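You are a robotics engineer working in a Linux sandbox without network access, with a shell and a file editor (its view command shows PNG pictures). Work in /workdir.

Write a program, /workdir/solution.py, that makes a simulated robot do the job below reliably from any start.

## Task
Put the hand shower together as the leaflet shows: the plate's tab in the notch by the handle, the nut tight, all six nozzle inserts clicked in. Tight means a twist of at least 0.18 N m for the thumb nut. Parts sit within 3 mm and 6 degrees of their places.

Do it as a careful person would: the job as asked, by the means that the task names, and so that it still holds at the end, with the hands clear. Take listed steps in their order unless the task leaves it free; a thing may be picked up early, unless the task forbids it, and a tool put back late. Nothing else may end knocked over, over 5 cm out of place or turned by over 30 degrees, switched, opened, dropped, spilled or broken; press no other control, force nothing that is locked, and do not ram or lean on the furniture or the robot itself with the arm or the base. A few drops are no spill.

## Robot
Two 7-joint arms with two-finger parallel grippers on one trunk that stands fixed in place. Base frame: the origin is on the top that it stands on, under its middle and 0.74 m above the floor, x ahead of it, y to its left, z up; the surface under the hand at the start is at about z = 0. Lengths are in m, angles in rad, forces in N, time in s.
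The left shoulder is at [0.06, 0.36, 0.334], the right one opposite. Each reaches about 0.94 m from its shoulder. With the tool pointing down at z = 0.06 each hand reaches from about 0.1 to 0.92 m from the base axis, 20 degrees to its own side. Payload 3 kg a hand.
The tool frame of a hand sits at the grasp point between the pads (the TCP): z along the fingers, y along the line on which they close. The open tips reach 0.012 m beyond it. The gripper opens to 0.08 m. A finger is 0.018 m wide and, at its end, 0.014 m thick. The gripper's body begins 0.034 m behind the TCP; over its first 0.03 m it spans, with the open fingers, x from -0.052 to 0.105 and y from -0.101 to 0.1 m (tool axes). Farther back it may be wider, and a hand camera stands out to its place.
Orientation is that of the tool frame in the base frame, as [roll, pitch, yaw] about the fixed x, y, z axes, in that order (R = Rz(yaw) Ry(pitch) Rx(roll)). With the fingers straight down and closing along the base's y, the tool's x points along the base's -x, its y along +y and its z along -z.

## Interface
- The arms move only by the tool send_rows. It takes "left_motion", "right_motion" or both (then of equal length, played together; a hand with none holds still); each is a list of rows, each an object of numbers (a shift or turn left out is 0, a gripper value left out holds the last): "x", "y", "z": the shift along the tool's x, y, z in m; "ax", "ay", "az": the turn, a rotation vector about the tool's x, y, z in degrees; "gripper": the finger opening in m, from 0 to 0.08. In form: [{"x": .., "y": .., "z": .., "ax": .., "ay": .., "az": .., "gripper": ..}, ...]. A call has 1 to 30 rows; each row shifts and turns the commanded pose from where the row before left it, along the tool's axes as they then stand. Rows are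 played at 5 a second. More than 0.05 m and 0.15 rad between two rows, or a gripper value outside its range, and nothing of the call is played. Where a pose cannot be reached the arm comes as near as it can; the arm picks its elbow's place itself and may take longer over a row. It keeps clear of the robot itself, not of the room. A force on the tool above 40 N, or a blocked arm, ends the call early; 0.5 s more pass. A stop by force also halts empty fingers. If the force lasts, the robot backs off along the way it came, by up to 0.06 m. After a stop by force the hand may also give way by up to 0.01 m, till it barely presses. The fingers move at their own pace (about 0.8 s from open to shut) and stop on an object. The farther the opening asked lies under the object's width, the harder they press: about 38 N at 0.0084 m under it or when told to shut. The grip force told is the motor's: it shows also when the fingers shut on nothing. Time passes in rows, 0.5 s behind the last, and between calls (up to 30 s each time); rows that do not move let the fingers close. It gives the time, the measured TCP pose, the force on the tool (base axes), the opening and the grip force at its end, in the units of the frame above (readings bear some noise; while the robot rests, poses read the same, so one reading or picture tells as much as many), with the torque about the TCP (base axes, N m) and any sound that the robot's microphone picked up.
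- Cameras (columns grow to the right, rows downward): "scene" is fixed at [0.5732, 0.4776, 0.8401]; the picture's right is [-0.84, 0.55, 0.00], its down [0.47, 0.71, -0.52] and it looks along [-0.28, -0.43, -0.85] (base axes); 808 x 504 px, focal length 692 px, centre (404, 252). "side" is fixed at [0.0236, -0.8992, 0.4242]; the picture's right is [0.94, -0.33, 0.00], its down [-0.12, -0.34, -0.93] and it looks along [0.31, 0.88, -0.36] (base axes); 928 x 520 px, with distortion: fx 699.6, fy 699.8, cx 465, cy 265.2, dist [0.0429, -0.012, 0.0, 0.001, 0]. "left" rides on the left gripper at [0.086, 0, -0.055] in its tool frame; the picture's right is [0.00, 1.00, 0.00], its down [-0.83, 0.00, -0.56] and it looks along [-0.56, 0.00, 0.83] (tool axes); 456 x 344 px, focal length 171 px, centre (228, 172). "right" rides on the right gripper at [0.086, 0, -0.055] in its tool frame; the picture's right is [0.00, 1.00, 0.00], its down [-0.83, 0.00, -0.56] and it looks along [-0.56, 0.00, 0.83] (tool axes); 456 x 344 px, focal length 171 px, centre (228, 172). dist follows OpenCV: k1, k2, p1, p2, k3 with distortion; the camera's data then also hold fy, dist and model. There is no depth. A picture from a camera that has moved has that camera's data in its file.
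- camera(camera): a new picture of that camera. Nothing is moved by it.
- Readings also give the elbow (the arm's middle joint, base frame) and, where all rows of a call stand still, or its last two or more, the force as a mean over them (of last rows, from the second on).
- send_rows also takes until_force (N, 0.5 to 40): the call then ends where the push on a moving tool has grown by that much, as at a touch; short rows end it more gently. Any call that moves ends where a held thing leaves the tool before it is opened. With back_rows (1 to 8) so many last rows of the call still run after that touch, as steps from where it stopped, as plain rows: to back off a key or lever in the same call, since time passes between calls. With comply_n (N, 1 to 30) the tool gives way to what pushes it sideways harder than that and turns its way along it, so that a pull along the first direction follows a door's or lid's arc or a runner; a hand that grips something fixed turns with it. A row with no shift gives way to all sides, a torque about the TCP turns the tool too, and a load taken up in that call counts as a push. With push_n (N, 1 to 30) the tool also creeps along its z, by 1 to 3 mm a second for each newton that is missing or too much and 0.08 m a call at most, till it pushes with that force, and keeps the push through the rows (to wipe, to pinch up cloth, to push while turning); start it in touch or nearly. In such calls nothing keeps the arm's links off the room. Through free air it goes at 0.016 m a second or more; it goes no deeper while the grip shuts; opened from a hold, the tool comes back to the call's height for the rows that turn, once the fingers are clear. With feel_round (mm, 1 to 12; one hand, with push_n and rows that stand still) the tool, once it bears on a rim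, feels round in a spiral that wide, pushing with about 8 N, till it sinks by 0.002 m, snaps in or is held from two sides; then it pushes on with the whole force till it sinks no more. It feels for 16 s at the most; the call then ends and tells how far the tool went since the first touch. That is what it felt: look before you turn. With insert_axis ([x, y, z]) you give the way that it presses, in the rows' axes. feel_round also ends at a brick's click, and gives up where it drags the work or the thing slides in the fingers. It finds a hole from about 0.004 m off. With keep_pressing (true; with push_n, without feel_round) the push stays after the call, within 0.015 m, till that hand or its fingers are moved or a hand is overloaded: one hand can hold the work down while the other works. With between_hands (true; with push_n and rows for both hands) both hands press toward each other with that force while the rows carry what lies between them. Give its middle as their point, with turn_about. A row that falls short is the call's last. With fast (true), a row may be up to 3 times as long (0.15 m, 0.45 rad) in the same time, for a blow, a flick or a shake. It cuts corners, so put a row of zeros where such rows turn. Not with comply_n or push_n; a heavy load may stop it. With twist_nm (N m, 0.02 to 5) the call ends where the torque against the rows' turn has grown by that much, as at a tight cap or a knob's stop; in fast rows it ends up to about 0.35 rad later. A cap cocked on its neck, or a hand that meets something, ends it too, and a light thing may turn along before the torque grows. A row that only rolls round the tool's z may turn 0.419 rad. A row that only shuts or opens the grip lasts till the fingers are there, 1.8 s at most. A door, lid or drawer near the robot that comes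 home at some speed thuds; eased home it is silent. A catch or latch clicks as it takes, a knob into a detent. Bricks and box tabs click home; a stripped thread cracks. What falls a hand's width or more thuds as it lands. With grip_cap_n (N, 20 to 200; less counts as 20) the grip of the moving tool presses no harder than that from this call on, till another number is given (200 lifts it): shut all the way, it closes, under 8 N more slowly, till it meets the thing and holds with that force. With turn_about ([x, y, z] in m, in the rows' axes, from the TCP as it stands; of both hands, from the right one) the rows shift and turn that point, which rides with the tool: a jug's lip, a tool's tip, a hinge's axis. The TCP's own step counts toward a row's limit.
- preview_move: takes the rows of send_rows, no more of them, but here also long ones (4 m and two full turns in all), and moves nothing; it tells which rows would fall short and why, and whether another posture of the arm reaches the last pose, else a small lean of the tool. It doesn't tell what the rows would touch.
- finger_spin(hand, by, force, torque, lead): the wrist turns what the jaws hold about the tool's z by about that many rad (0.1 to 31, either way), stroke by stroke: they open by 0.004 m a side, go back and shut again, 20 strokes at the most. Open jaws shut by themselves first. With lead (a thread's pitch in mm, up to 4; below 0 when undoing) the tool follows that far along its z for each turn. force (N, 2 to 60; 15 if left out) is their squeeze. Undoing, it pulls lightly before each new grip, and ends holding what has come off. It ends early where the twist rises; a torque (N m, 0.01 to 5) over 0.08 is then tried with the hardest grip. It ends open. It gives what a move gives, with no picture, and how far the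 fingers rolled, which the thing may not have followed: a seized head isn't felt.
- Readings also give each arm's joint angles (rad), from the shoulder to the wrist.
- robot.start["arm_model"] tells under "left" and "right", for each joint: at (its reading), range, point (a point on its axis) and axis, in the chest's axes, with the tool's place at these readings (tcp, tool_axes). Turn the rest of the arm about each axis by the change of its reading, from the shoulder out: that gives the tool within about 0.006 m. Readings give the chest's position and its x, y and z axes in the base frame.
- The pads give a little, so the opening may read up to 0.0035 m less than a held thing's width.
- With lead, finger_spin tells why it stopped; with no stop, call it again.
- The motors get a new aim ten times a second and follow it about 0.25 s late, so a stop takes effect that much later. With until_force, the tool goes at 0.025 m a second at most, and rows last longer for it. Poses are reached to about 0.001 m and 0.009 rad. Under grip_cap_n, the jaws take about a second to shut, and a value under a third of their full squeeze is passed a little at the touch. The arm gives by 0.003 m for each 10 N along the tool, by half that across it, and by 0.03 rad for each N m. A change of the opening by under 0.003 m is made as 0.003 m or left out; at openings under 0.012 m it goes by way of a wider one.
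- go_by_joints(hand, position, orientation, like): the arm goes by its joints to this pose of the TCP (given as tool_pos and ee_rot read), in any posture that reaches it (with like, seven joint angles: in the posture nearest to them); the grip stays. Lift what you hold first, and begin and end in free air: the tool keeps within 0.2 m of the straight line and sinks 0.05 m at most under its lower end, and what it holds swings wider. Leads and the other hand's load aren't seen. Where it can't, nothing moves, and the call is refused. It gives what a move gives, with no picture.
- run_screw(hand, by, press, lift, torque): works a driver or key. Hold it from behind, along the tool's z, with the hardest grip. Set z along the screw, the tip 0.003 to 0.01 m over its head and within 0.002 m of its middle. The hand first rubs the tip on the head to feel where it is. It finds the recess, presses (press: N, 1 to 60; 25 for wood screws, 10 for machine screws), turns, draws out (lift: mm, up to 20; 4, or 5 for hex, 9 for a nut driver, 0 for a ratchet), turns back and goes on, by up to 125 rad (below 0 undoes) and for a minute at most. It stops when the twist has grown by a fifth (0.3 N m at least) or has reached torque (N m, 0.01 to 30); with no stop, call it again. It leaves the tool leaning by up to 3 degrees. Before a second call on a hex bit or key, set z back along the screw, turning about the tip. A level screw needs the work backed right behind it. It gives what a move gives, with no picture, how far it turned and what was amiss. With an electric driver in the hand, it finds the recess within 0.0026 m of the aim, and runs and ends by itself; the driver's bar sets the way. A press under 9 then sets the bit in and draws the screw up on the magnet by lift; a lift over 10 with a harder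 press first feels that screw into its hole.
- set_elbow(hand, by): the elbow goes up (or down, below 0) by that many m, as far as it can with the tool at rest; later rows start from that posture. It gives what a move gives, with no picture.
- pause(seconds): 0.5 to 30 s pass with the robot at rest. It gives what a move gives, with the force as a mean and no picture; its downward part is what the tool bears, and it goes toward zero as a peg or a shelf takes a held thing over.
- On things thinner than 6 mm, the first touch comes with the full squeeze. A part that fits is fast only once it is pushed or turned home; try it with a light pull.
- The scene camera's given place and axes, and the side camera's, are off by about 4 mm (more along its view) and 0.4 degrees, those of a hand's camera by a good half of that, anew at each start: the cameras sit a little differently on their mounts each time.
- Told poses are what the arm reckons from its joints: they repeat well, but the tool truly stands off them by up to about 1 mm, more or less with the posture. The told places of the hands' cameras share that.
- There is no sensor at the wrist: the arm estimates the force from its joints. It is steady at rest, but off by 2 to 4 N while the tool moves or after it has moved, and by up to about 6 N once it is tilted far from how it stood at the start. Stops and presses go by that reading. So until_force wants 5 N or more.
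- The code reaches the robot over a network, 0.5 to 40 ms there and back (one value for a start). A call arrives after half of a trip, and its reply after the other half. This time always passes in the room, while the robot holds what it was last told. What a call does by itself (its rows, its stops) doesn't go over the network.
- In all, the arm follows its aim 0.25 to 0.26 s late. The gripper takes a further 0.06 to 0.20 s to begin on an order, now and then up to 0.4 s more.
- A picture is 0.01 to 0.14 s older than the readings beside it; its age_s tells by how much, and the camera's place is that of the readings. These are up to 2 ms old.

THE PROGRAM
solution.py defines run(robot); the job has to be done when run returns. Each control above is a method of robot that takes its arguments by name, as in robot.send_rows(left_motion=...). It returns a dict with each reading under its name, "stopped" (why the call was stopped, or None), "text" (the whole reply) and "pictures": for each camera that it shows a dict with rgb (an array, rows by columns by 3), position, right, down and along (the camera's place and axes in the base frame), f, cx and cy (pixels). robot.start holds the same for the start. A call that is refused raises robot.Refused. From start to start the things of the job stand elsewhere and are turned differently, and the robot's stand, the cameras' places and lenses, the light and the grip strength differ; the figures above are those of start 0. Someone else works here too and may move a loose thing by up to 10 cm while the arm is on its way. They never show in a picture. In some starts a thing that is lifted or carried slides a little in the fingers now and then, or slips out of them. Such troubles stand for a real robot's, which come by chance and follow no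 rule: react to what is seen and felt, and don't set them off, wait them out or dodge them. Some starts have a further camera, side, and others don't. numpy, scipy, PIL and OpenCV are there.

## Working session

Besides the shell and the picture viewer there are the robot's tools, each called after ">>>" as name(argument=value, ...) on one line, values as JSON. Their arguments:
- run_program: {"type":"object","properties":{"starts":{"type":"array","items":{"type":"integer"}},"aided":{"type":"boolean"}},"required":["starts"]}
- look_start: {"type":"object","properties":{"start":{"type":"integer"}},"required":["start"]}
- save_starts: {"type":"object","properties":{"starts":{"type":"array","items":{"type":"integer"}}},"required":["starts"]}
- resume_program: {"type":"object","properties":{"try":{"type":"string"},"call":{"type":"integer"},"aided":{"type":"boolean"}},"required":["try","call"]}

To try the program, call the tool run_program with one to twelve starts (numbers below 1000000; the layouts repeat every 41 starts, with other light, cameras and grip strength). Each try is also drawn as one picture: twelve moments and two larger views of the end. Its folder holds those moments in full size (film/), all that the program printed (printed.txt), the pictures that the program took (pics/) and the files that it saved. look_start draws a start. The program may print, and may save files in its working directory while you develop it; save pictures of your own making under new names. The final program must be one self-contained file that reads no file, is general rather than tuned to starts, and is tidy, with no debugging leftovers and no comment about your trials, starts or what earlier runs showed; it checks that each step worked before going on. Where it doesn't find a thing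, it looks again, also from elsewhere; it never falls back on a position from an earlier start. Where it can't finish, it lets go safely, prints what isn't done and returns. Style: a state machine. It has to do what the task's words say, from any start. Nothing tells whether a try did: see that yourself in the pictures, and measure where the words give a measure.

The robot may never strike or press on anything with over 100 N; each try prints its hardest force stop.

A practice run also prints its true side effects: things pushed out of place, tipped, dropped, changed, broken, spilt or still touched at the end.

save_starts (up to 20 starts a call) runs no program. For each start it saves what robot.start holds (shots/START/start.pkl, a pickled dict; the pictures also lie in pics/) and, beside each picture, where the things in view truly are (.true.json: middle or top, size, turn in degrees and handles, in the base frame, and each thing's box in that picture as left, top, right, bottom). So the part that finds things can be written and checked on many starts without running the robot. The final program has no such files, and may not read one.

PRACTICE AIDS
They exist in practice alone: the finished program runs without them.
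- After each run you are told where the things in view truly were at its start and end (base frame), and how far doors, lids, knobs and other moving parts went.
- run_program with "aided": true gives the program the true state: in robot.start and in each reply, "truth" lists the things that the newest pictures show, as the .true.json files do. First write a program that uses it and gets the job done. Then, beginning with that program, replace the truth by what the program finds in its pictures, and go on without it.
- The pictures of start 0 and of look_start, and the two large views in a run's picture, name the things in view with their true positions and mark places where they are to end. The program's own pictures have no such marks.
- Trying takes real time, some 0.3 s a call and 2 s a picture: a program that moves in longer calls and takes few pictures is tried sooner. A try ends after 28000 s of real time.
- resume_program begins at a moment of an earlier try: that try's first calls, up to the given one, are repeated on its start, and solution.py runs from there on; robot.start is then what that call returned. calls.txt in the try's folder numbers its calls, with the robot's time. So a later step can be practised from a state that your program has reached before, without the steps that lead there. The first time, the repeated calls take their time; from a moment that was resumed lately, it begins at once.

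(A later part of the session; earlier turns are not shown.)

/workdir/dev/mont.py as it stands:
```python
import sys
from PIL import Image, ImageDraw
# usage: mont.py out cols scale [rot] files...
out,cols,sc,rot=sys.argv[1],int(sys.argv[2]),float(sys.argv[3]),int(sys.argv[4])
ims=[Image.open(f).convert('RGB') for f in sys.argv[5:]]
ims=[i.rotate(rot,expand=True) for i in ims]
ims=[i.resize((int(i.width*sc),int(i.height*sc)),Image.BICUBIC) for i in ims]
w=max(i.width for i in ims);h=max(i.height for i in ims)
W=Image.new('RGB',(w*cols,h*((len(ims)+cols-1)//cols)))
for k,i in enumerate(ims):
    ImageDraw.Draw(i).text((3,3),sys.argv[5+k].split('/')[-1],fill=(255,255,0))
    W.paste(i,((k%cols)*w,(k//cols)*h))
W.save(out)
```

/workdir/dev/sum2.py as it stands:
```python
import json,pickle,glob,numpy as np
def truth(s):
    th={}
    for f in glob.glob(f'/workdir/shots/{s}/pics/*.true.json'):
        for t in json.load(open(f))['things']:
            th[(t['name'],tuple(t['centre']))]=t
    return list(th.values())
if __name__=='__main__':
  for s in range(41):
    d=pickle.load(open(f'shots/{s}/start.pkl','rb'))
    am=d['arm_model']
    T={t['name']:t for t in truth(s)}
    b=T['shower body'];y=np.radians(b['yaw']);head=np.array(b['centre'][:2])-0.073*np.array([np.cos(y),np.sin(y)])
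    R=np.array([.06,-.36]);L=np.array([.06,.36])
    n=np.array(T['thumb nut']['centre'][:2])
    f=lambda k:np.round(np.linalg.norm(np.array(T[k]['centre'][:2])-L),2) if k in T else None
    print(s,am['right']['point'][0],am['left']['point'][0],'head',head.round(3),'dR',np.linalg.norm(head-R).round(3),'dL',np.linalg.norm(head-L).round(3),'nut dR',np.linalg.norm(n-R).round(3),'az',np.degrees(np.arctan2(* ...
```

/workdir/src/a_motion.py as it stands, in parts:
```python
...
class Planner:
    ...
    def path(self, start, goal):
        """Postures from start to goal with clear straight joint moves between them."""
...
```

View /workdir/start0/pics/000_scene.png

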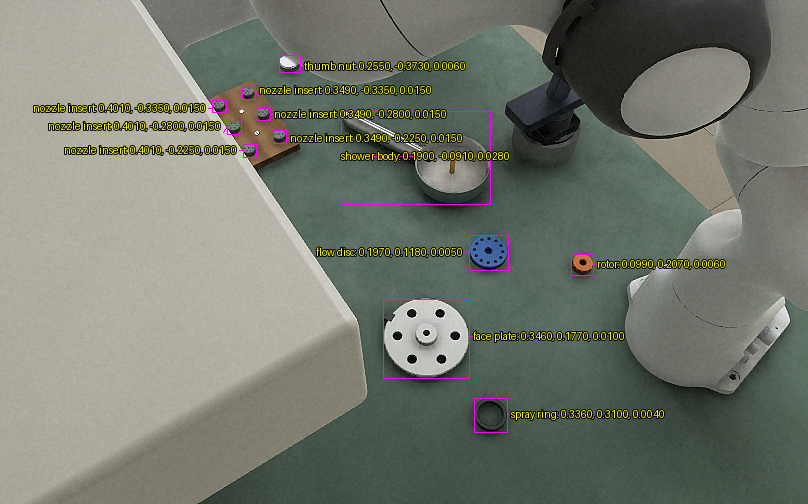

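```bash
cd /workdir; python3 - <<'E'
import sys;sys.path.insert(0,'dev')
from sum2 import *
for t in truth(0): print(t)
E
python3 dev/sum2.py; ls runs/007_start1 runs/008_start1 runs/009_start1 runs/012_start1 runs/014_start1; cat dev/t2.py
```

```text
{'name': 'shower body', 'centre': [0.19, -0.091, 0.028], 'size': [0.258, 0.112, 0.056], 'yaw': -67.0, 'tilt': 0, 'foot_top_z': [0.0, 0.057]}
{'name': 'flow disc', 'centre': [0.197, 0.118, 0.005], 'size': [0.054, 0.054, 0.009], 'yaw': -68.0, 'tilt': 0, 'foot_top_z': [0.0, 0.009]}
{'name': 'rotor', 'centre': [0.099, 0.207, 0.006], 'size': [0.028, 0.028, 0.012], 'yaw': -75.0, 'tilt': 0, 'foot_top_z': [0.0, 0.012]}
{'name': 'face plate', 'centre': [0.346, 0.177, 0.01], 'size': [0.119, 0.112, 0.019], 'yaw': -63.0, 'tilt': 0, 'foot_top_z': [0.0, 0.019]}
{'name': 'spray ring', 'centre': [0.336, 0.31, 0.004], 'size': [0.041, 0.041, 0.008], 'yaw': -118.0, 'tilt': 0, 'foot_top_z': [0.0, 0.008]}
{'name': 'nozzle insert', 'centre': [0.349, -0.225, 0.015], 'size': [0.02, 0.02, 0.017], 'yaw': -90.0, 'tilt': 0, 'foot_top_z': [0.006, 0.023]}
{'name': 'nozzle insert', 'centre': [0.349, -0.28, 0.015], 'size': [0.02, 0.02, 0.017], 'yaw': -90.0, 'tilt': 0, 'foot_top_z': [0.006, 0.023]}
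{'name': 'nozzle insert', 'centre': [0.349, -0.335, 0.015], 'size': [0.02, 0.02, 0.017], 'yaw': -90.0, 'tilt': 0, 'foot_top_z': [0.006, 0.023]}
{'name': 'nozzle insert', 'centre': [0.401, -0.225, 0.015], 'size': [0.02, 0.02, 0.017], 'yaw': -90.0, 'tilt': 0, 'foot_top_z': [0.006, 0.023]}
{'name': 'nozzle insert', 'centre': [0.401, -0.28, 0.015], 'size': [0.02, 0.02, 0.017], 'yaw': -90.0, 'tilt': 0, 'foot_top_z': [0.006, 0.023]}
{'name': 'nozzle insert', 'centre': [0.401, -0.335, 0.015], 'size': [0.02, 0.02, 0.017], 'yaw': -90.0, 'tilt': 0, 'foot_top_z': [0.006, 0.023]}
{'name': 'thumb nut', 'centre': [0.255, -0.373, 0.006], 'size': [0.034, 0.034, 0.012], 'yaw': -75.0, 'tilt': 0, 'foot_top_z': [0.0, 0.012]}
{'name': 'leaflet', 'centre': [0.561, -0.108, 0.133], 'size': [0.42, 0.193, 0.265], 'yaw': -85.0, 'tilt': 0, 'foot_top_z': [0.0, 0.265], 'box': [0, 0, 456, 178]}
0 [0.06, -0.36, 0.0] [0.06, 0.36, 0.0] head [ 0.161 -0.024] dR 0.351 dL 0.397 nut dR 0.195 az -4.0 L: [np.float64(0.28), np.float64(0.16), np.float64(0.34), np.float64(0.28)] plate-body yaw 4.0
1 [0.06, -0.36, 0.0] [0.06, 0.36, 0.0] head [ 0.231 -0.188] dR 0.242 dL 0.574 nut dR 0.219 az -36.0 L: [np.float64(0.5), np.float64(0.43), np.float64(0.48), np.float64(0.37)] plate-body yaw 23.0
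2 [0.06, -0.36, 0.0] [0.06, 0.36, 0.0] head [ 0.203 -0.135] dR 0.267 dL 0.515 nut dR 0.19 az -36.0 L: [np.float64(0.36), np.float64(0.27), np.float64(0.4), np.float64(0.37)] plate-body yaw -12.0
3 [0.06, -0.36, 0.0] [0.06, 0.36, 0.0] head [ 0.244 -0.245] dR 0.217 dL 0.633 nut dR 0.211 az -68.0 L: [np.float64(0.48), np.float64(0.43), np.float64(0.54), np.float64(0.41)] plate-body yaw 19.0
4 [0.06, -0.36, 0.0] [0.06, 0.36, 0.0] head [ 0.253 -0.261] dR 0.217 dL 0.65 nut dR 0.173 az -60.0 L: [np.float64(0.43), np.float64(0.35), np.float64(0.49), np.float64(0.34)] plate-body yaw 34.0
5 [0.06, -0.36, 0.0] [0.06, 0.36, 0.0] head [ 0.227 -0.234] dR 0.209 dL 0.617 nut dR 0.144 az -65.0 L: [np.float64(0.45), np.float64(0.33), np.float64(0.48), np.float64(0.33)] plate-body yaw -1.0
6 [0.06, -0.36, 0.0] [0.06, 0.36, 0.0] head [ 0.2   -0.185] dR 0.224 dL 0.563 nut dR 0.167 az -24.0 L: [np.float64(0.46), np.float64(0.42), np.float64(0.44), np.float64(0.27)] plate-body yaw 10.0
7 [0.06, -0.36, 0.0] [0.06, 0.36, 0.0] head [ 0.242 -0.212] dR 0.234 dL 0.601 nut dR 0.281 az -47.0 L: [np.float64(0.43), np.float64(0.44), np.float64(0.5), np.float64(0.41)] plate-body yaw 78.0
8 [0.06, -0.36, 0.0] [0.06, 0.36, 0.0] head [ 0.281 -0.236] dR 0.253 dL 0.635 nut dR 0.287 az -26.0 L: [np.float64(0.52), np.float64(0.43), np.float64(0.49), np.float64(0.35)] plate-body yaw -13.0
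9 [0.06, -0.36, 0.0] [0.06, 0.36, 0.0] head [ 0.245 -0.21 ] dR 0.238 dL 0.599 nut dR 0.165 az -63.0 L: [np.float64(0.41), np.float64(0.3), np.float64(0.44), np.float64(0.25)] plate-body yaw 5.0
10 [0.06, -0.36, 0.0] [0.06, 0.36, 0.0] head [ 0.244 -0.225] dR 0.228 dL 0.613 nut dR 0.198 az -37.0 L: [np.float64(0.44), np.float64(0.41), np.float64(0.48), np.float64(0.35)] plate-body yaw 26.0
11 [0.06, -0.36, 0.0] [0.06, 0.36, 0.0] head [ 0.237 -0.21 ] dR 0.231 dL 0.597 nut dR 0.185 az -52.0 L: [np.float64(0.43), np.float64(0.37), np.float64(0.49), np.float64(0.26)] plate-body yaw 11.0
12 [0.06, -0.36, 0.0] [0.06, 0.36, 0.0] head [ 0.215 -0.201] dR 0.222 dL 0.582 nut dR 0.134 az -45.0 L: [np.float64(0.46), np.float64(0.4), np.float64(0.55), np.float64(0.33)] plate-body yaw 46.0
13 [0.06, -0.36, 0.0] [0.06, 0.36, 0.0] head [ 0.2  -0.17] dR 0.236 dL 0.548 nut dR 0.118 az -89.0 L: [np.float64(0.44), np.float64(0.36), np.float64(0.4), np.float64(0.2)] plate-body yaw 32.0
14 [0.06, -0.36, 0.0] [0.06, 0.36, 0.0] head [ 0.247 -0.208] dR 0.241 dL 0.598 nut dR 0.117 az -65.0 L: [np.float64(0.46), np.float64(0.42), np.float64(0.47), np.float64(0.28)] plate-body yaw 44.0
15 [0.06, -0.36, 0.0] [0.06, 0.36, 0.0] head [ 0.21  -0.168] dR 0.243 dL 0.549 nut dR 0.167 az -34.0 L: [np.float64(0.37), np.float64(0.34), np.float64(0.47), np.float64(0.21)] plate-body yaw 9.0
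16 [0.06, -0.36, 0.0] [0.06, 0.36, 0.0] head [ 0.261 -0.213] dR 0.249 dL 0.607 nut dR 0.229 az -46.0 L: [np.float64(0.52), np.float64(0.38), np.float64(0.48), np.float64(0.27)] plate-body yaw 27.0
17 [0.06, -0.36, 0.0] [0.06, 0.36, 0.0] head [ 0.246 -0.212] dR 0.237 dL 0.602 nut dR 0.229 az -63.0 L: [np.float64(0.45), np.float64(0.41), np.float64(0.48), np.float64(0.3)] plate-body yaw 13.0
18 [0.06, -0.36, 0.0] [0.06, 0.36, 0.0] head [ 0.242 -0.232] dR 0.222 dL 0.619 nut dR 0.176 az -70.0 L: [np.float64(0.53), np.float64(0.46), np.float64(0.52), np.float64(0.32)] plate-body yaw 27.0
19 [0.06, -0.36, 0.0] [0.06, 0.36, 0.0] head [ 0.225 -0.221] dR 0.216 dL 0.604 nut dR 0.223 az -45.0 L: [np.float64(0.43), np.float64(0.35), np.float64(0.46), np.float64(0.27)] plate-body yaw 10.0
20 [0.06, -0.36, 0.0] [0.06, 0.36, 0.0] head [ 0.195 -0.168] dR 0.234 dL 0.545 nut dR 0.232 az -34.0 L: [np.float64(0.37), np.float64(0.33), np.float64(0.43), np.float64(0.37)] plate-body yaw -6.0
21 [0.06, -0.36, 0.0] [0.06, 0.36, 0.0] head [ 0.22  -0.165] dR 0.252 dL 0.549 nut dR 0.149 az -42.0 L: [None, np.float64(0.26), np.float64(0.41), np.float64(0.25)] plate-body yaw 19.0
22 [0.06, -0.36, 0.0] [0.06, 0.36, 0.0] head [ 0.198 -0.118] dR 0.278 dL 0.498 nut dR 0.126 az -3.0 L: [np.float64(0.33), np.float64(0.24), np.float64(0.46), np.float64(0.31)] plate-body yaw 25.0
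23 [0.06, -0.36, 0.0] [0.06, 0.36, 0.0] head [ 0.273 -0.208] dR 0.262 dL 0.606 nut dR 0.271 az -35.0 L: [np.float64(0.6), np.float64(0.36), np.float64(0.46), np.float64(0.28)] plate-body yaw 19.0
24 [0.06, -0.36, 0.0] [0.06, 0.36, 0.0] head [ 0.206 -0.159] dR 0.249 dL 0.539 nut dR 0.137 az -57.0 L: [np.float64(0.4), np.float64(0.35), np.float64(0.46), np.float64(0.22)] plate-body yaw 14.0
25 [0.06, -0.36, 0.0] [0.06, 0.36, 0.0] head [ 0.256 -0.215] dR 0.244 dL 0.608 nut dR 0.162 az -73.0 L: [np.float64(0.48), np.float64(0.4), np.float64(0.51), np.float64(0.36)] plate-body yaw 18.0
26 [0.06, -0.36, 0.0] [0.06, 0.36, 0.0] head [ 0.22  -0.234] dR 0.204 dL 0.615 nut dR 0.122 az -58.0 L: [np.float64(0.49), np.float64(0.33), np.float64(0.56), np.float64(0.29)] plate-body yaw 54.0
27 [0.06, -0.36, 0.0] [0.06, 0.36, 0.0] head [ 0.178 -0.081] dR 0.303 dL 0.457 nut dR 0.196 az 6.0 L: [np.float64(0.37), np.float64(0.22), np.float64(0.35), np.float64(0.21)] plate-body yaw -19.0
28 [0.06, -0.36, 0.0] [0.06, 0.36, 0.0] head [ 0.252 -0.243] dR 0.225 dL 0.633 nut dR 0.133 az -66.0 L: [np.float64(0.44), np.float64(0.51), np.float64(0.49), np.float64(0.29)] plate-body yaw -5.0
29 [0.06, -0.36, 0.0] [0.06, 0.36, 0.0] head [ 0.308 -0.229] dR 0.281 dL 0.639 nut dR 0.131 az -24.0 L: [np.float64(0.54), np.float64(0.29), np.float64(0.47), np.float64(0.35)] plate-body yaw 21.0
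30 [0.06, -0.36, 0.0] [0.06, 0.36, 0.0] head [ 0.189 -0.022] dR 0.362 dL 0.404 nut dR 0.204 az 15.0 L: [np.float64(0.26), np.float64(0.26), np.float64(0.37), np.float64(0.18)] plate-body yaw 53.0
31 [0.06, -0.36, 0.0] [0.06, 0.36, 0.0] head [ 0.207 -0.174] dR 0.237 dL 0.554 nut dR 0.117 az -53.0 L: [np.float64(0.39), np.float64(0.38), np.float64(0.45), np.float64(0.35)] plate-body yaw 8.0
32 [0.06, -0.36, 0.0] [0.06, 0.36, 0.0] head [ 0.21  -0.223] dR 0.203 dL 0.602 nut dR 0.144 az -58.0 L: [np.float64(0.43), np.float64(0.39), np.float64(0.51), np.float64(0.24)] plate-body yaw 39.0
33 [0.06, -0.36, 0.0] [0.06, 0.36, 0.0] head [ 0.23  -0.193] dR 0.238 dL 0.579 nut dR 0.234 az -44.0 L: [np.float64(0.42), np.float64(0.46), np.float64(0.52), np.float64(0.33)] plate-body yaw 10.0
34 [0.06, -0.36, 0.0] [0.06, 0.36, 0.0] head [ 0.21  -0.233] dR 0.197 dL 0.611 nut dR 0.268 az -40.0 L: [np.float64(0.48), np.float64(0.28), np.float64(0.51), np.float64(0.41)] plate-body yaw 18.0
35 [0.06, -0.36, 0.0] [0.06, 0.36, 0.0] head [ 0.227 -0.21 ] dR 0.225 dL 0.594 nut dR 0.167 az -56.0 L: [np.float64(0.54), np.float64(0.4), np.float64(0.49), np.float64(0.26)] plate-body yaw -12.0
36 [0.06, -0.36, 0.0] [0.06, 0.36, 0.0] head [ 0.203 -0.201] dR 0.214 dL 0.579 nut dR 0.132 az -56.0 L: [np.float64(0.43), np.float64(0.4), np.float64(0.49), np.float64(0.35)] plate-body yaw -17.0
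37 [0.06, -0.36, 0.0] [0.06, 0.36, 0.0] head [ 0.236 -0.224] dR 0.222 dL 0.61 nut dR 0.14 az -54.0 L: [np.float64(0.47), np.float64(0.41), np.float64(0.43), np.float64(0.19)] plate-body yaw 10.0
38 [0.06, -0.36, 0.0] [0.06, 0.36, 0.0] head [ 0.212 -0.218] dR 0.208 dL 0.597 nut dR 0.196 az -44.0 L: [np.float64(0.39), np.float64(0.31), np.float64(0.43), np.float64(0.32)] plate-body yaw 15.0
39 [0.06, -0.36, 0.0] [0.06, 0.36, 0.0] head [ 0.241 -0.202] dR 0.241 dL 0.59 nut dR 0.144 az -43.0 L: [np.float64(0.45), np.float64(0.32), np.float64(0.47), np.float64(0.32)] plate-body yaw 33.0
40 [0.06, -0.36, 0.0] [0.06, 0.36, 0.0] head [ 0.197 -0.195] dR 0.214 dL 0.572 nut dR 0.19 az -63.0 L: [np.float64(0.45), np.float64(0.34), np.float64(0.44), np.float64(0.24)] plate-body yaw 0.0
runs/007_start1:
calls.txt
film
film.png
pics
printed.txt
solution.py
x_body_-30_0.075.png
x_body_-90_0.075.png
x_body_30_0.075.png
x_body_90_0.075.png
x_cab0.png
x_cab1.png
x_cab2.png
x_disc_100_0.025.png
x_ins_-80.png
x_ins_0.png
x_nut0.png
x_nut1.png
x_nut2.png
x_plate_-30_0.04.png
x_plate_-90_0.04.png
x_plate_30_0.04.png
x_plate_90_0.04.png
x_post0.png
x_post1.png
x_ring_0_0.025.png
x_ring_90_0.025.png
x_rotor_120_0.025.png
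x_shots.pkl
x_sv0.png
x_sv1.png
x_sv2.png

runs/008_start1:
calls.txt
film
film.png
pics
printed.txt
solution.py
x_face plate_0.png
x_face plate_1.png
x_face plate_2.png
x_face plate_3.png
x_face plate_4.png
x_flow disc_0.png
x_flow disc_1.png
x_flow disc_2.png
x_flow disc_3.png
x_flow disc_4.png
x_rotor_0.png
x_rotor_1.png
x_rotor_2.png
x_rotor_3.png
x_rotor_4.png
x_shots.pkl
x_spray ring_0.png
x_spray ring_1.png
x_spray ring_2.png
x_spray ring_3.png
x_spray ring_4.png

runs/009_start1:
calls.txt
film
film.png
pics
printed.txt
solution.py
x_dragged.png
x_nut0.png
x_nut1.png
x_nut2.png
x_nut3.png
x_nut4.png
x_nut5.png
x_shots.pkl

runs/012_start1:
calls.txt
film
film.png
pics
printed.txt
solution.py
x_nut5.png
x_nut6.png
x_nut7.png
x_shots.pkl
x_spin0.png
x_spin1.png
x_spin2.png
x_spin3.png

runs/014_start1:
calls.txt
film
film.png
pics
printed.txt
solution.py
x_i0_0.png
x_i0_1.png
x_i0_2.png
x_i0_3.png
x_i0_4.png
x_i0_5.png
x_i0_6.png
x_i0_7.png
x_i0_8.png
x_i1_0.png
x_i1_1.png
x_i1_2.png
x_i1_3.png
x_i1_4.png
x_i1_5.png
x_i1_6.png
x_i1_7.png
x_i1_8.png
x_shots.pkl
from geo import *
S=load('007_start1')
V=[S[k] for k in S if k.startswith('plate')]+[S[k] for k in ('sv0','sv1','sv2','cab0')]
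a=np.linspace(0,2*np.pi,24,endpoint=False)
# x: cal6, cx,cy,z,yaw,hole circle, hole r, R, zb, rb, rbore
x=np.r_[np.zeros(6),352,-22,7,-70,38,6.5,56,19,14,4.5]
def model(x):
    cx,cy,z,yaw,hc,hr,R,zb,rb,bore=x[6:];out=[]
    for k in range(6):
        t=np.radians(yaw+30+60*k);out.append(((cx+hc*np.cos(t))/1e3,(cy+hc*np.sin(t))/1e3,z/1e3,hr/1e3,1))
    out.append((cx/1e3,cy/1e3,z/1e3,R/1e3,-1));out.append((cx/1e3,cy/1e3,zb/1e3,bore/1e3,1));out.append((cx/1e3,cy/1e3,zb/1e3,rb/1e3,-1))
    return out
N=np.stack([np.cos(a),np.sin(a),0*a],1)
for it,w in enumerate((4,3,2,1.5,1.2,1.2)):
    obs=[]
    for s in V:
        c=cam(s,x[:6])
        for k,m in enumerate(model(x)):
            u,n,g=edges(s,c,circ(*m[:4],a),N,m[4],w);obs.append((s,k,u,n,g>6))
    def res(x):
        M=model(x);return np.concatenate([np.full(30,x[13]-19),x[:3]/2.3*.3,x[3:6]/.25*.3]+[(np.sum((proj(cam(s,x[:6]),circ(*M[k][:4],a))-u)*n,1))[ok] for s,k,u,n,ok in obs])
    r=least_squares(res,x,loss='soft_l1',f_scale=w/8);x=r.x;print(x,np.median(np.abs(r.fun)))
np.save('cal_left1.npy',x[:6])
save([zoom(s,x[:6],[.352,-.022,.01],[m[:4] for m in model(x)],85,5) for s in V[:1]+V[4:7]],2)

for s in V:
    o=[q for q in obs if q[0] is s];M=model(x)
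    A=np.concatenate([n[ok] for _,k,u,n,ok in o]);b=np.concatenate([np.sum((proj(cam(s,x[:6]),circ(*M[k][:4],a))-u)*n,1)[ok] for _,k,u,n,ok in o]);m=np.abs(b)<.8
    print(s['name'],np.linalg.lstsq(A[m],b[m],rcond=None)[0],s['pic']['age_s'],s['last']['left_tool_pos'],s['pic']['position'])
```

```bash
cd /workdir/runs; python3 ../dev/mont.py ../dev/m.png 4 1 0 007_start1/x_sv0.png 007_start1/x_sv1.png 007_start1/x_sv2.png 007_start1/x_cab0.png 007_start1/x_body_30_0.075.png 007_start1/x_plate_30_0.04.png 007_start1/x_nut0.png 007_start1/x_nut1.png 007_start1/x_ins_0.png 007_start1/x_ring_0_0.025.png 007_start1/x_post0.png 007_start1/x_rotor_120_0.025.png; python3 ../dev/mont.py ../dev/m2.png 4 1 0 008_start1/x_f*_[1234].png 008_start1/x_r*_[1234].png 008_start1/x_s*_[1234].png
```

```text
(no output)
```

View /workdir/dev/m.png

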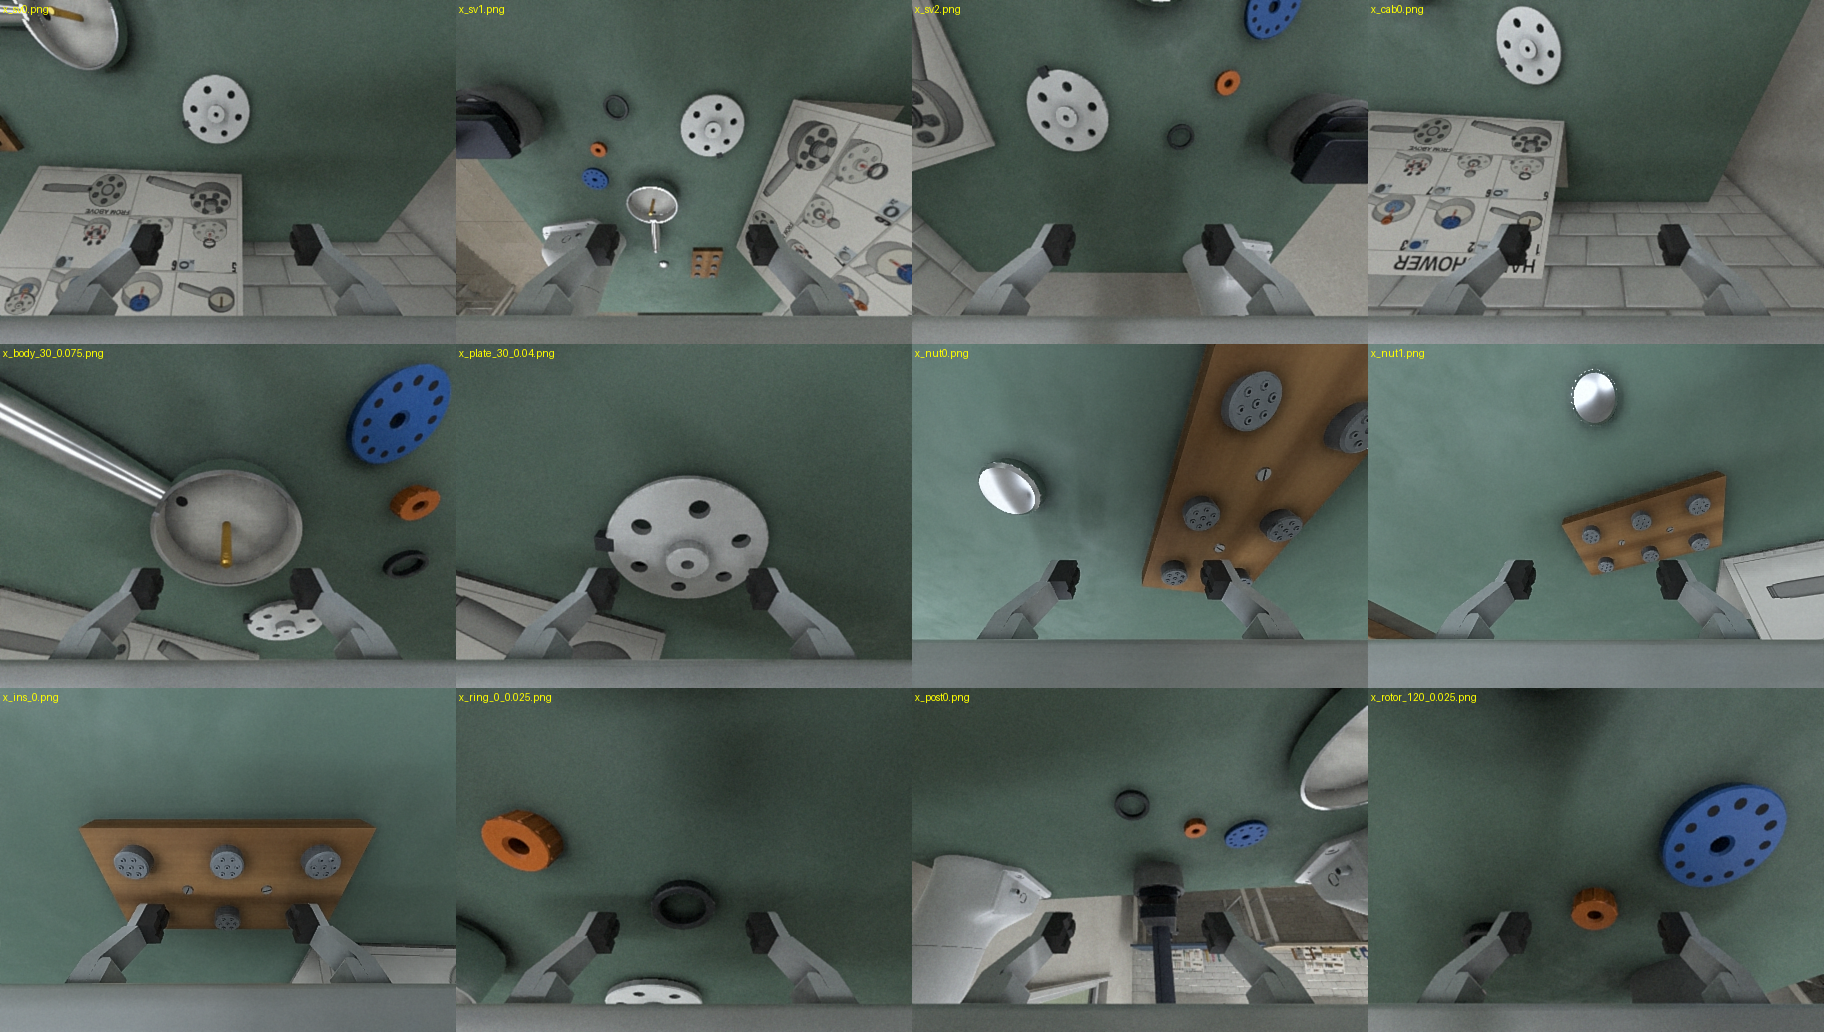

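View /workdir/dev/m2.png

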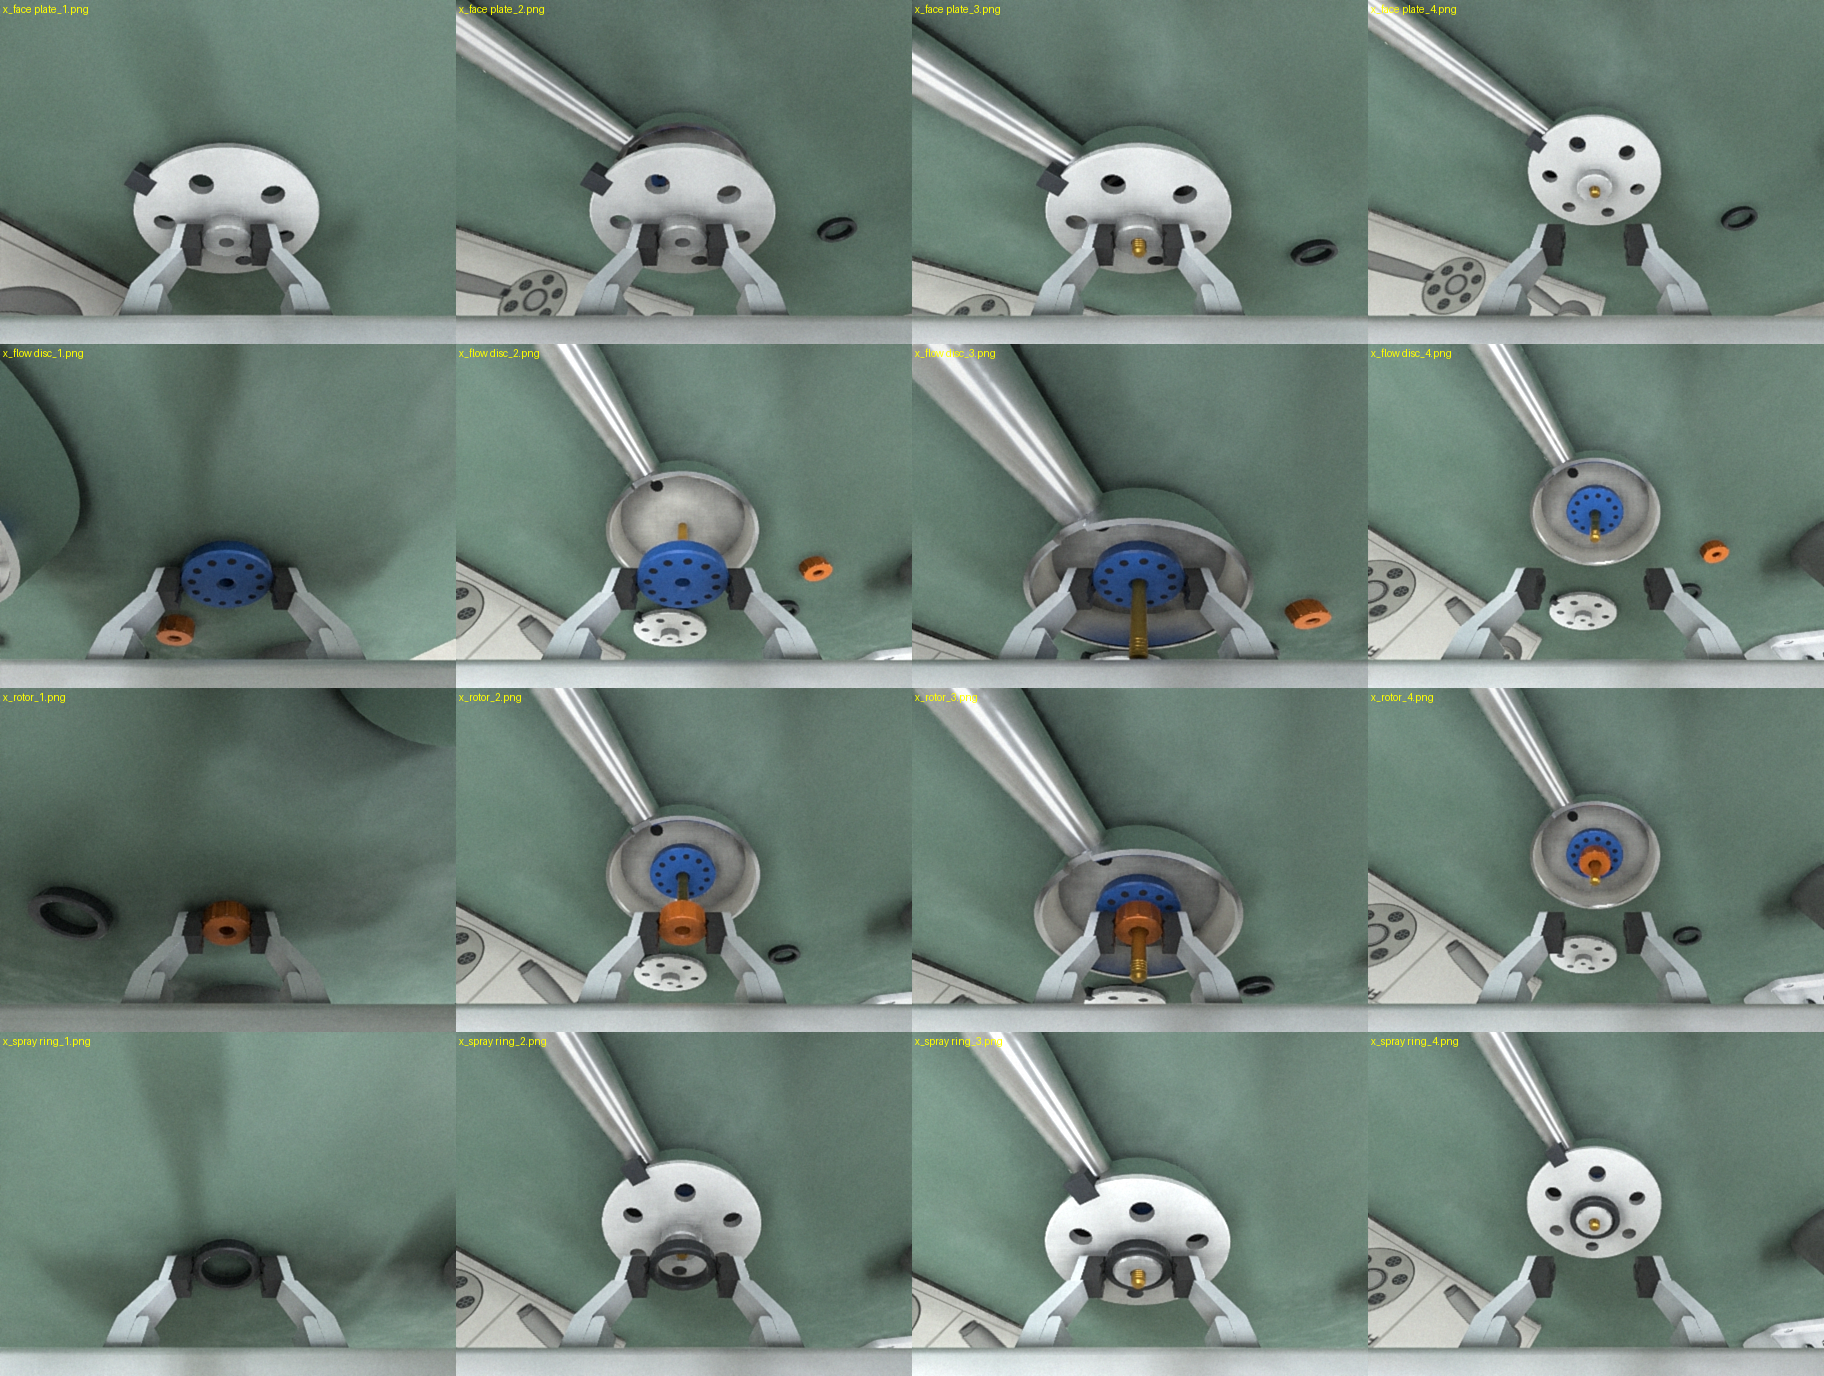

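```bash
cd /workdir/runs; cut -c1-230 008_start1/printed.txt | head -60; python3 ../dev/mont.py ../dev/m.png 4 1 0 009_start1/x_dragged.png 009_start1/x_nut[0-5].png 012_start1/x_nut[67].png 012_start1/x_spin[03].png 014_start1/x_i0_[0-8].png
```

```text
right to [ 0.35 -0.65  0.3 ] err mm [-0.4 -0.1  0.5] deg [-0.   -0.11  0.  ] F [-1.2, -0.4, -1.1] w 0.0801 stop None t 1.7 []
left to [0.42 0.1  0.33] err mm [-0.3  0.4 -0.4] deg [-0.11 -0.11  0.06] F [-0.7, -0.3, -0.9] w 0.0801 stop None t 3.6 []
goj [0.3, 0.0, 0.2] [0.801, -0.127, 0.187, 2.601, 0.033, 0.667, 0.96] like [ 0.832 -0.127  0.154  2.6    0.031  0.667  0.96 ] err [-0.5  0.1 -0.2] 4.8 None
===== flow disc
goj [0.1084, -0.1337, 0.12] [1.21, 0.234, 0.25, 2.41, -0.12, 0.51, -2.978] like [ 1.269  0.229  0.194  2.414 -0.091  0.505 -3.   ] err [ 0.3 -0.3 -0.4] 10.8 None
    left 11.8 [0.1087, -0.134, 0.1196] F [-0.4, -0.5, -0.4] T [0.04, -0.03, -0.02] w 0.0739 g 0.0 []
    left 13.3 [0.1079, -0.1338, 0.0282] F [0.2, 0.3, -0.7] T [0.02, 0.01, -0.08] w 0.0739 g 0.1 []
    left 14.6 [0.108, -0.1339, 0.0137] F [-0.4, 0.2, -0.3] T [-0.08, -0.03, -0.15] w 0.0739 g 0.1 []
    left 16.2 [0.108, -0.1338, 0.0137] F [-0.4, 0.2, -0.3] T [-0.07, -0.02, -0.15] w 0.053 g 17.8 []
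    left 17.4 [0.108, -0.1338, 0.0137] F [-0.4, 0.3, -0.3] T [-0.08, -0.02, -0.16] w 0.053 g 18.3 []
    left 19.2 [0.108, -0.1328, 0.1208] F [-0.1, -0.9, -1.1] T [0.0, 0.1, -0.14] w 0.053 g 18.3 []
goj [np.float64(0.2308), np.float64(-0.1884), 0.12] [0.398, 0.616, 0.883, 2.094, -0.705, 0.754, -3.501] like [ 0.411  0.608  0.871  2.092 -0.691  0.756 -3.51 ] err [ 0.3  0.2 -0.3] 21.3 None
    left 22.4 [0.2309, -0.1885, 0.0739] F [-0.7, -0.8, 0.3] T [0.08, -0.01, -0.06] w 0.053 g 17.8 []
       {'name': 'shower body', 'centre': [0.227, -0.261, 0.028], 'size': [0.258, 0.112, 0.056], 'yaw': -93.0, 'tilt': 0, 'foot_top_z': [0.0, 0.057]}
       {'name': 'flow disc', 'centre': [0.23, -0.189, 0.064], 'size': [0.054, 0.054, 0.009], 'yaw': -158.0, 'tilt': 0, 'foot_top_z': [0.059, 0.069]}
    left 26.8 [0.2312, -0.1884, 0.0256] F [-1.7, -1.6, 0.6] T [0.13, -0.16, -0.08] w 0.053 g 17.7 ["stopped in row 17 (left hand): the force on the tool changed by as much as was asked; the commanded pose now lies on the row's lin
    left 27.9 [0.2312, -0.1884, 0.0256] F [-1.6, -1.6, 0.5] T [0.13, -0.16, -0.09] w 0.053 g 17.4 []
    left 29.4 [0.2312, -0.1884, 0.0256] F [-1.6, -1.6, 0.3] T [0.13, -0.15, -0.07] w 0.062 g 0.1 []
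    left 30.8 [0.2309, -0.1886, 0.0996] F [-0.7, 0.2, -0.5] T [-0.07, 0.03, -0.09] w 0.062 g 0.2 []
       {'name': 'shower body', 'centre': [0.227, -0.262, 0.028], 'size': [0.258, 0.112, 0.056], 'yaw': -93.0, 'tilt': 0, 'foot_top_z': [0.0, 0.057]}
       {'name': 'flow disc', 'centre': [0.23, -0.189, 0.017], 'size': [0.054, 0.054, 0.009], 'yaw': -158.0, 'tilt': 0, 'foot_top_z': [0.012, 0.021]}
===== rotor
goj [0.137, -0.0616, 0.12] [1.133, 0.08, 0.248, 2.639, -0.054, 0.424, -2.236] like [ 1.201  0.079  0.183  2.638 -0.035  0.426 -2.25 ] err [0.5 0.  0.1] 33.3 None
    left 34.4 [0.1374, -0.0615, 0.1199] F [1.3, 0.0, -0.2] T [-0.05, 0.12, -0.1] w 0.048 g 0.0 []
    left 35.9 [0.1368, -0.0617, 0.0288] F [-1.0, -1.3, -0.9] T [0.05, 0.03, -0.03] w 0.048 g 0.0 []
    left 37.2 [0.1365, -0.0616, 0.014] F [-0.4, -1.4, -0.4] T [0.2, -0.03, -0.04] w 0.048 g 0.1 []
    left 38.9 [0.1365, -0.0616, 0.014] F [-0.5, -1.4, -0.4] T [0.21, -0.02, -0.04] w 0.0268 g 17.7 []
    left 40.0 [0.1365, -0.0616, 0.014] F [-0.4, -1.4, -0.4] T [0.19, -0.02, -0.04] w 0.0268 g 17.5 []
    left 41.8 [0.1371, -0.0611, 0.1204] F [-0.4, -0.7, 0.1] T [0.03, 0.1, -0.17] w 0.0268 g 17.7 []
goj [np.float64(0.2308), np.float64(-0.1884), 0.12] [0.398, 0.616, 0.885, 2.094, -0.712, 0.754, -3.491] like [ 0.411  0.608  0.871  2.092 -0.691  0.756 -3.51 ] err [-0.5 -0.2  0.1] 44.4 None
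    left 45.5 [0.2304, -0.1888, 0.0731] F [-0.2, -1.2, -0.6] T [0.09, 0.02, -0.11] w 0.0268 g 17.2 []
       {'name': 'shower body', 'centre': [0.227, -0.262, 0.028], 'size': [0.258, 0.112, 0.056], 'yaw': -93.0, 'tilt': 0, 'foot_top_z': [0.0, 0.057]}
       {'name': 'rotor', 'centre': [0.23, -0.189, 0.065], 'size': [0.028, 0.028, 0.012], 'yaw': -149.0, 'tilt': 0, 'foot_top_z': [0.059, 0.071]}
    left 49.0 [0.231, -0.1887, 0.035] F [-0.7, 1.7, 6.3] T [-0.08, -0.01, -0.15] w 0.0268 g 18.1 []
    left 50.1 [0.2309, -0.1887, 0.035] F [-0.7, 1.3, 6.1] T [-0.05, -0.01, -0.14] w 0.0268 g 17.3 []
    left 51.5 [0.2307, -0.1887, 0.0349] F [-0.7, 0.0, 0.5] T [-0.11, 0.01, -0.14] w 0.0359 g 0.0 []
    left 52.9 [0.2306, -0.1883, 0.1003] F [0.0, -0.3, -1.4] T [0.0, 0.1, -0.1] w 0.0359 g 0.1 []
       {'name': 'shower body', 'centre': [0.227, -0.262, 0.028], 'size': [0.258, 0.112, 0.056], 'yaw': -93.0, 'tilt': 0, 'foot_top_z': [0.0, 0.057]}
       {'name': 'rotor', 'centre': [0.23, -0.189, 0.027], 'size': [0.028, 0.028, 0.012], 'yaw': -149.0, 'tilt': 0, 'foot_top_z': [0.021, 0.033]}
===== face plate
goj [0.3512, -0.0188, 0.12] [-0.494, 0.895, 1.36, 2.379, -1.182, 0.965, -3.552] like [-0.495  0.917  1.366  2.374 -1.196  0.989 -3.54 ] err [-0.1  0.5  0.2] 55.2 None
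    left 56.1 [0.3511, -0.0184, 0.1201] F [-0.9, 0.6, -0.3] T [-0.14, -0.11, -0.19] w 0.0477 g 0.0 []
    left 57.6 [0.3511, -0.019, 0.0377] F [0.1, -0.9, -0.3] T [0.05, 0.05, -0.08] w 0.0477 g 0.1 []
    left 59.0 [0.351, -0.019, 0.0227] F [0.0, -0.4, -0.1] T [0.0, 0.01, -0.09] w 0.0477 g 0.1 []
    left 60.6 [0.3511, -0.019, 0.0227] F [-0.1, -0.4, 0.0] T [-0.04, -0.02, -0.11] w 0.0286 g 18.0 []
    left 61.7 [0.3511, -0.0189, 0.0227] F [0.0, -0.4, -0.1] T [-0.01, 0.01, -0.11] w 0.0286 g 17.9 []
    left 63.3 [0.3506, -0.0184, 0.1199] F [0.1, -0.5, -0.9] T [0.08, 0.11, -0.05] w 0.0286 g 17.6 []
goj [np.float64(0.2308), np.float64(-0.1884), 0.12] [0.049, 1.306, 1.424, 2.023, -1.389, 1.328, -3.604] like [ 0.04   1.37   1.457  2.022 -1.437  1.383 -3.6  ] err [-0.1 -0.1 -0.1] 64.9 None
    left 65.8 [0.2305, -0.1889, 0.0829] F [0.6, 0.1, -0.4] T [-0.07, 0.16, -0.11] w 0.0286 g 17.7 []
       {'name': 'shower body', 'centre': [0.227, -0.262, 0.028], 'size': [0.258, 0.112, 0.056], 'yaw': -93.0, 'tilt': 0, 'foot_top_z': [0.0, 0.057]}
       {'name': 'face plate', 'centre': [0.231, -0.192, 0.07], 'size': [0.119, 0.112, 0.019], 'yaw': -93.0, 'tilt': 0, 'foot_top_z': [0.06, 0.079]}
    left 68.7 [0.2309, -0.1886, 0.0525] F [-0.4, -1.0, 3.9] T [0.06, 0.1, -0.05] w 0.0286 g 18.3 []
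    left 69.8 [0.2309, -0.1886, 0.0525] F [-0.4, -1.0, 3.9] T [0.05, 0.1, -0.05] w 0.0286 g 17.9 []
    left 71.3 [0.2309, -0.1885, 0.0525] F [-0.3, -1.2, 0.4] T [0.03, 0.11, -0.05] w 0.0365 g 0.1 []
    left 72.4 [0.2308, -0.1886, 0.1006] F [0.0, -0.6, -0.2] T [0.06, 0.01, -0.05] w 0.0365 g 0.1 []
       {'name': 'shower body', 'centre': [0.227, -0.261, 0.028], 'size': [0.258, 0.112, 0.056], 'yaw': -93.0, 'tilt': 0, 'foot_top_z': [0.0, 0.057]}
       {'name': 'face plate', 'centre': [0.231, -0.192, 0.04], 'size': [0.119, 0.112, 0.019], 'yaw': -93.0, 'tilt': 0, 'foot_top_z': [0.03, 0.049]}
===== spray ring
goj [0.1858, 0.0146, 0.12] [1.038, -0.063, 0.19, 2.827, 0.038, 0.379, -3.522] like [ 1.069 -0.063  0.159  2.83   0.027  0.373 -3.51 ] err [ 0.4 -0.1  0.4] 75.9 None
    left 76.8 [0.1862, 0.0145, 0.1204] F [-0.3, -1.5, -0.5] T [0.11, -0.03, -0.13] w 0.0605 g 0.1 []
```

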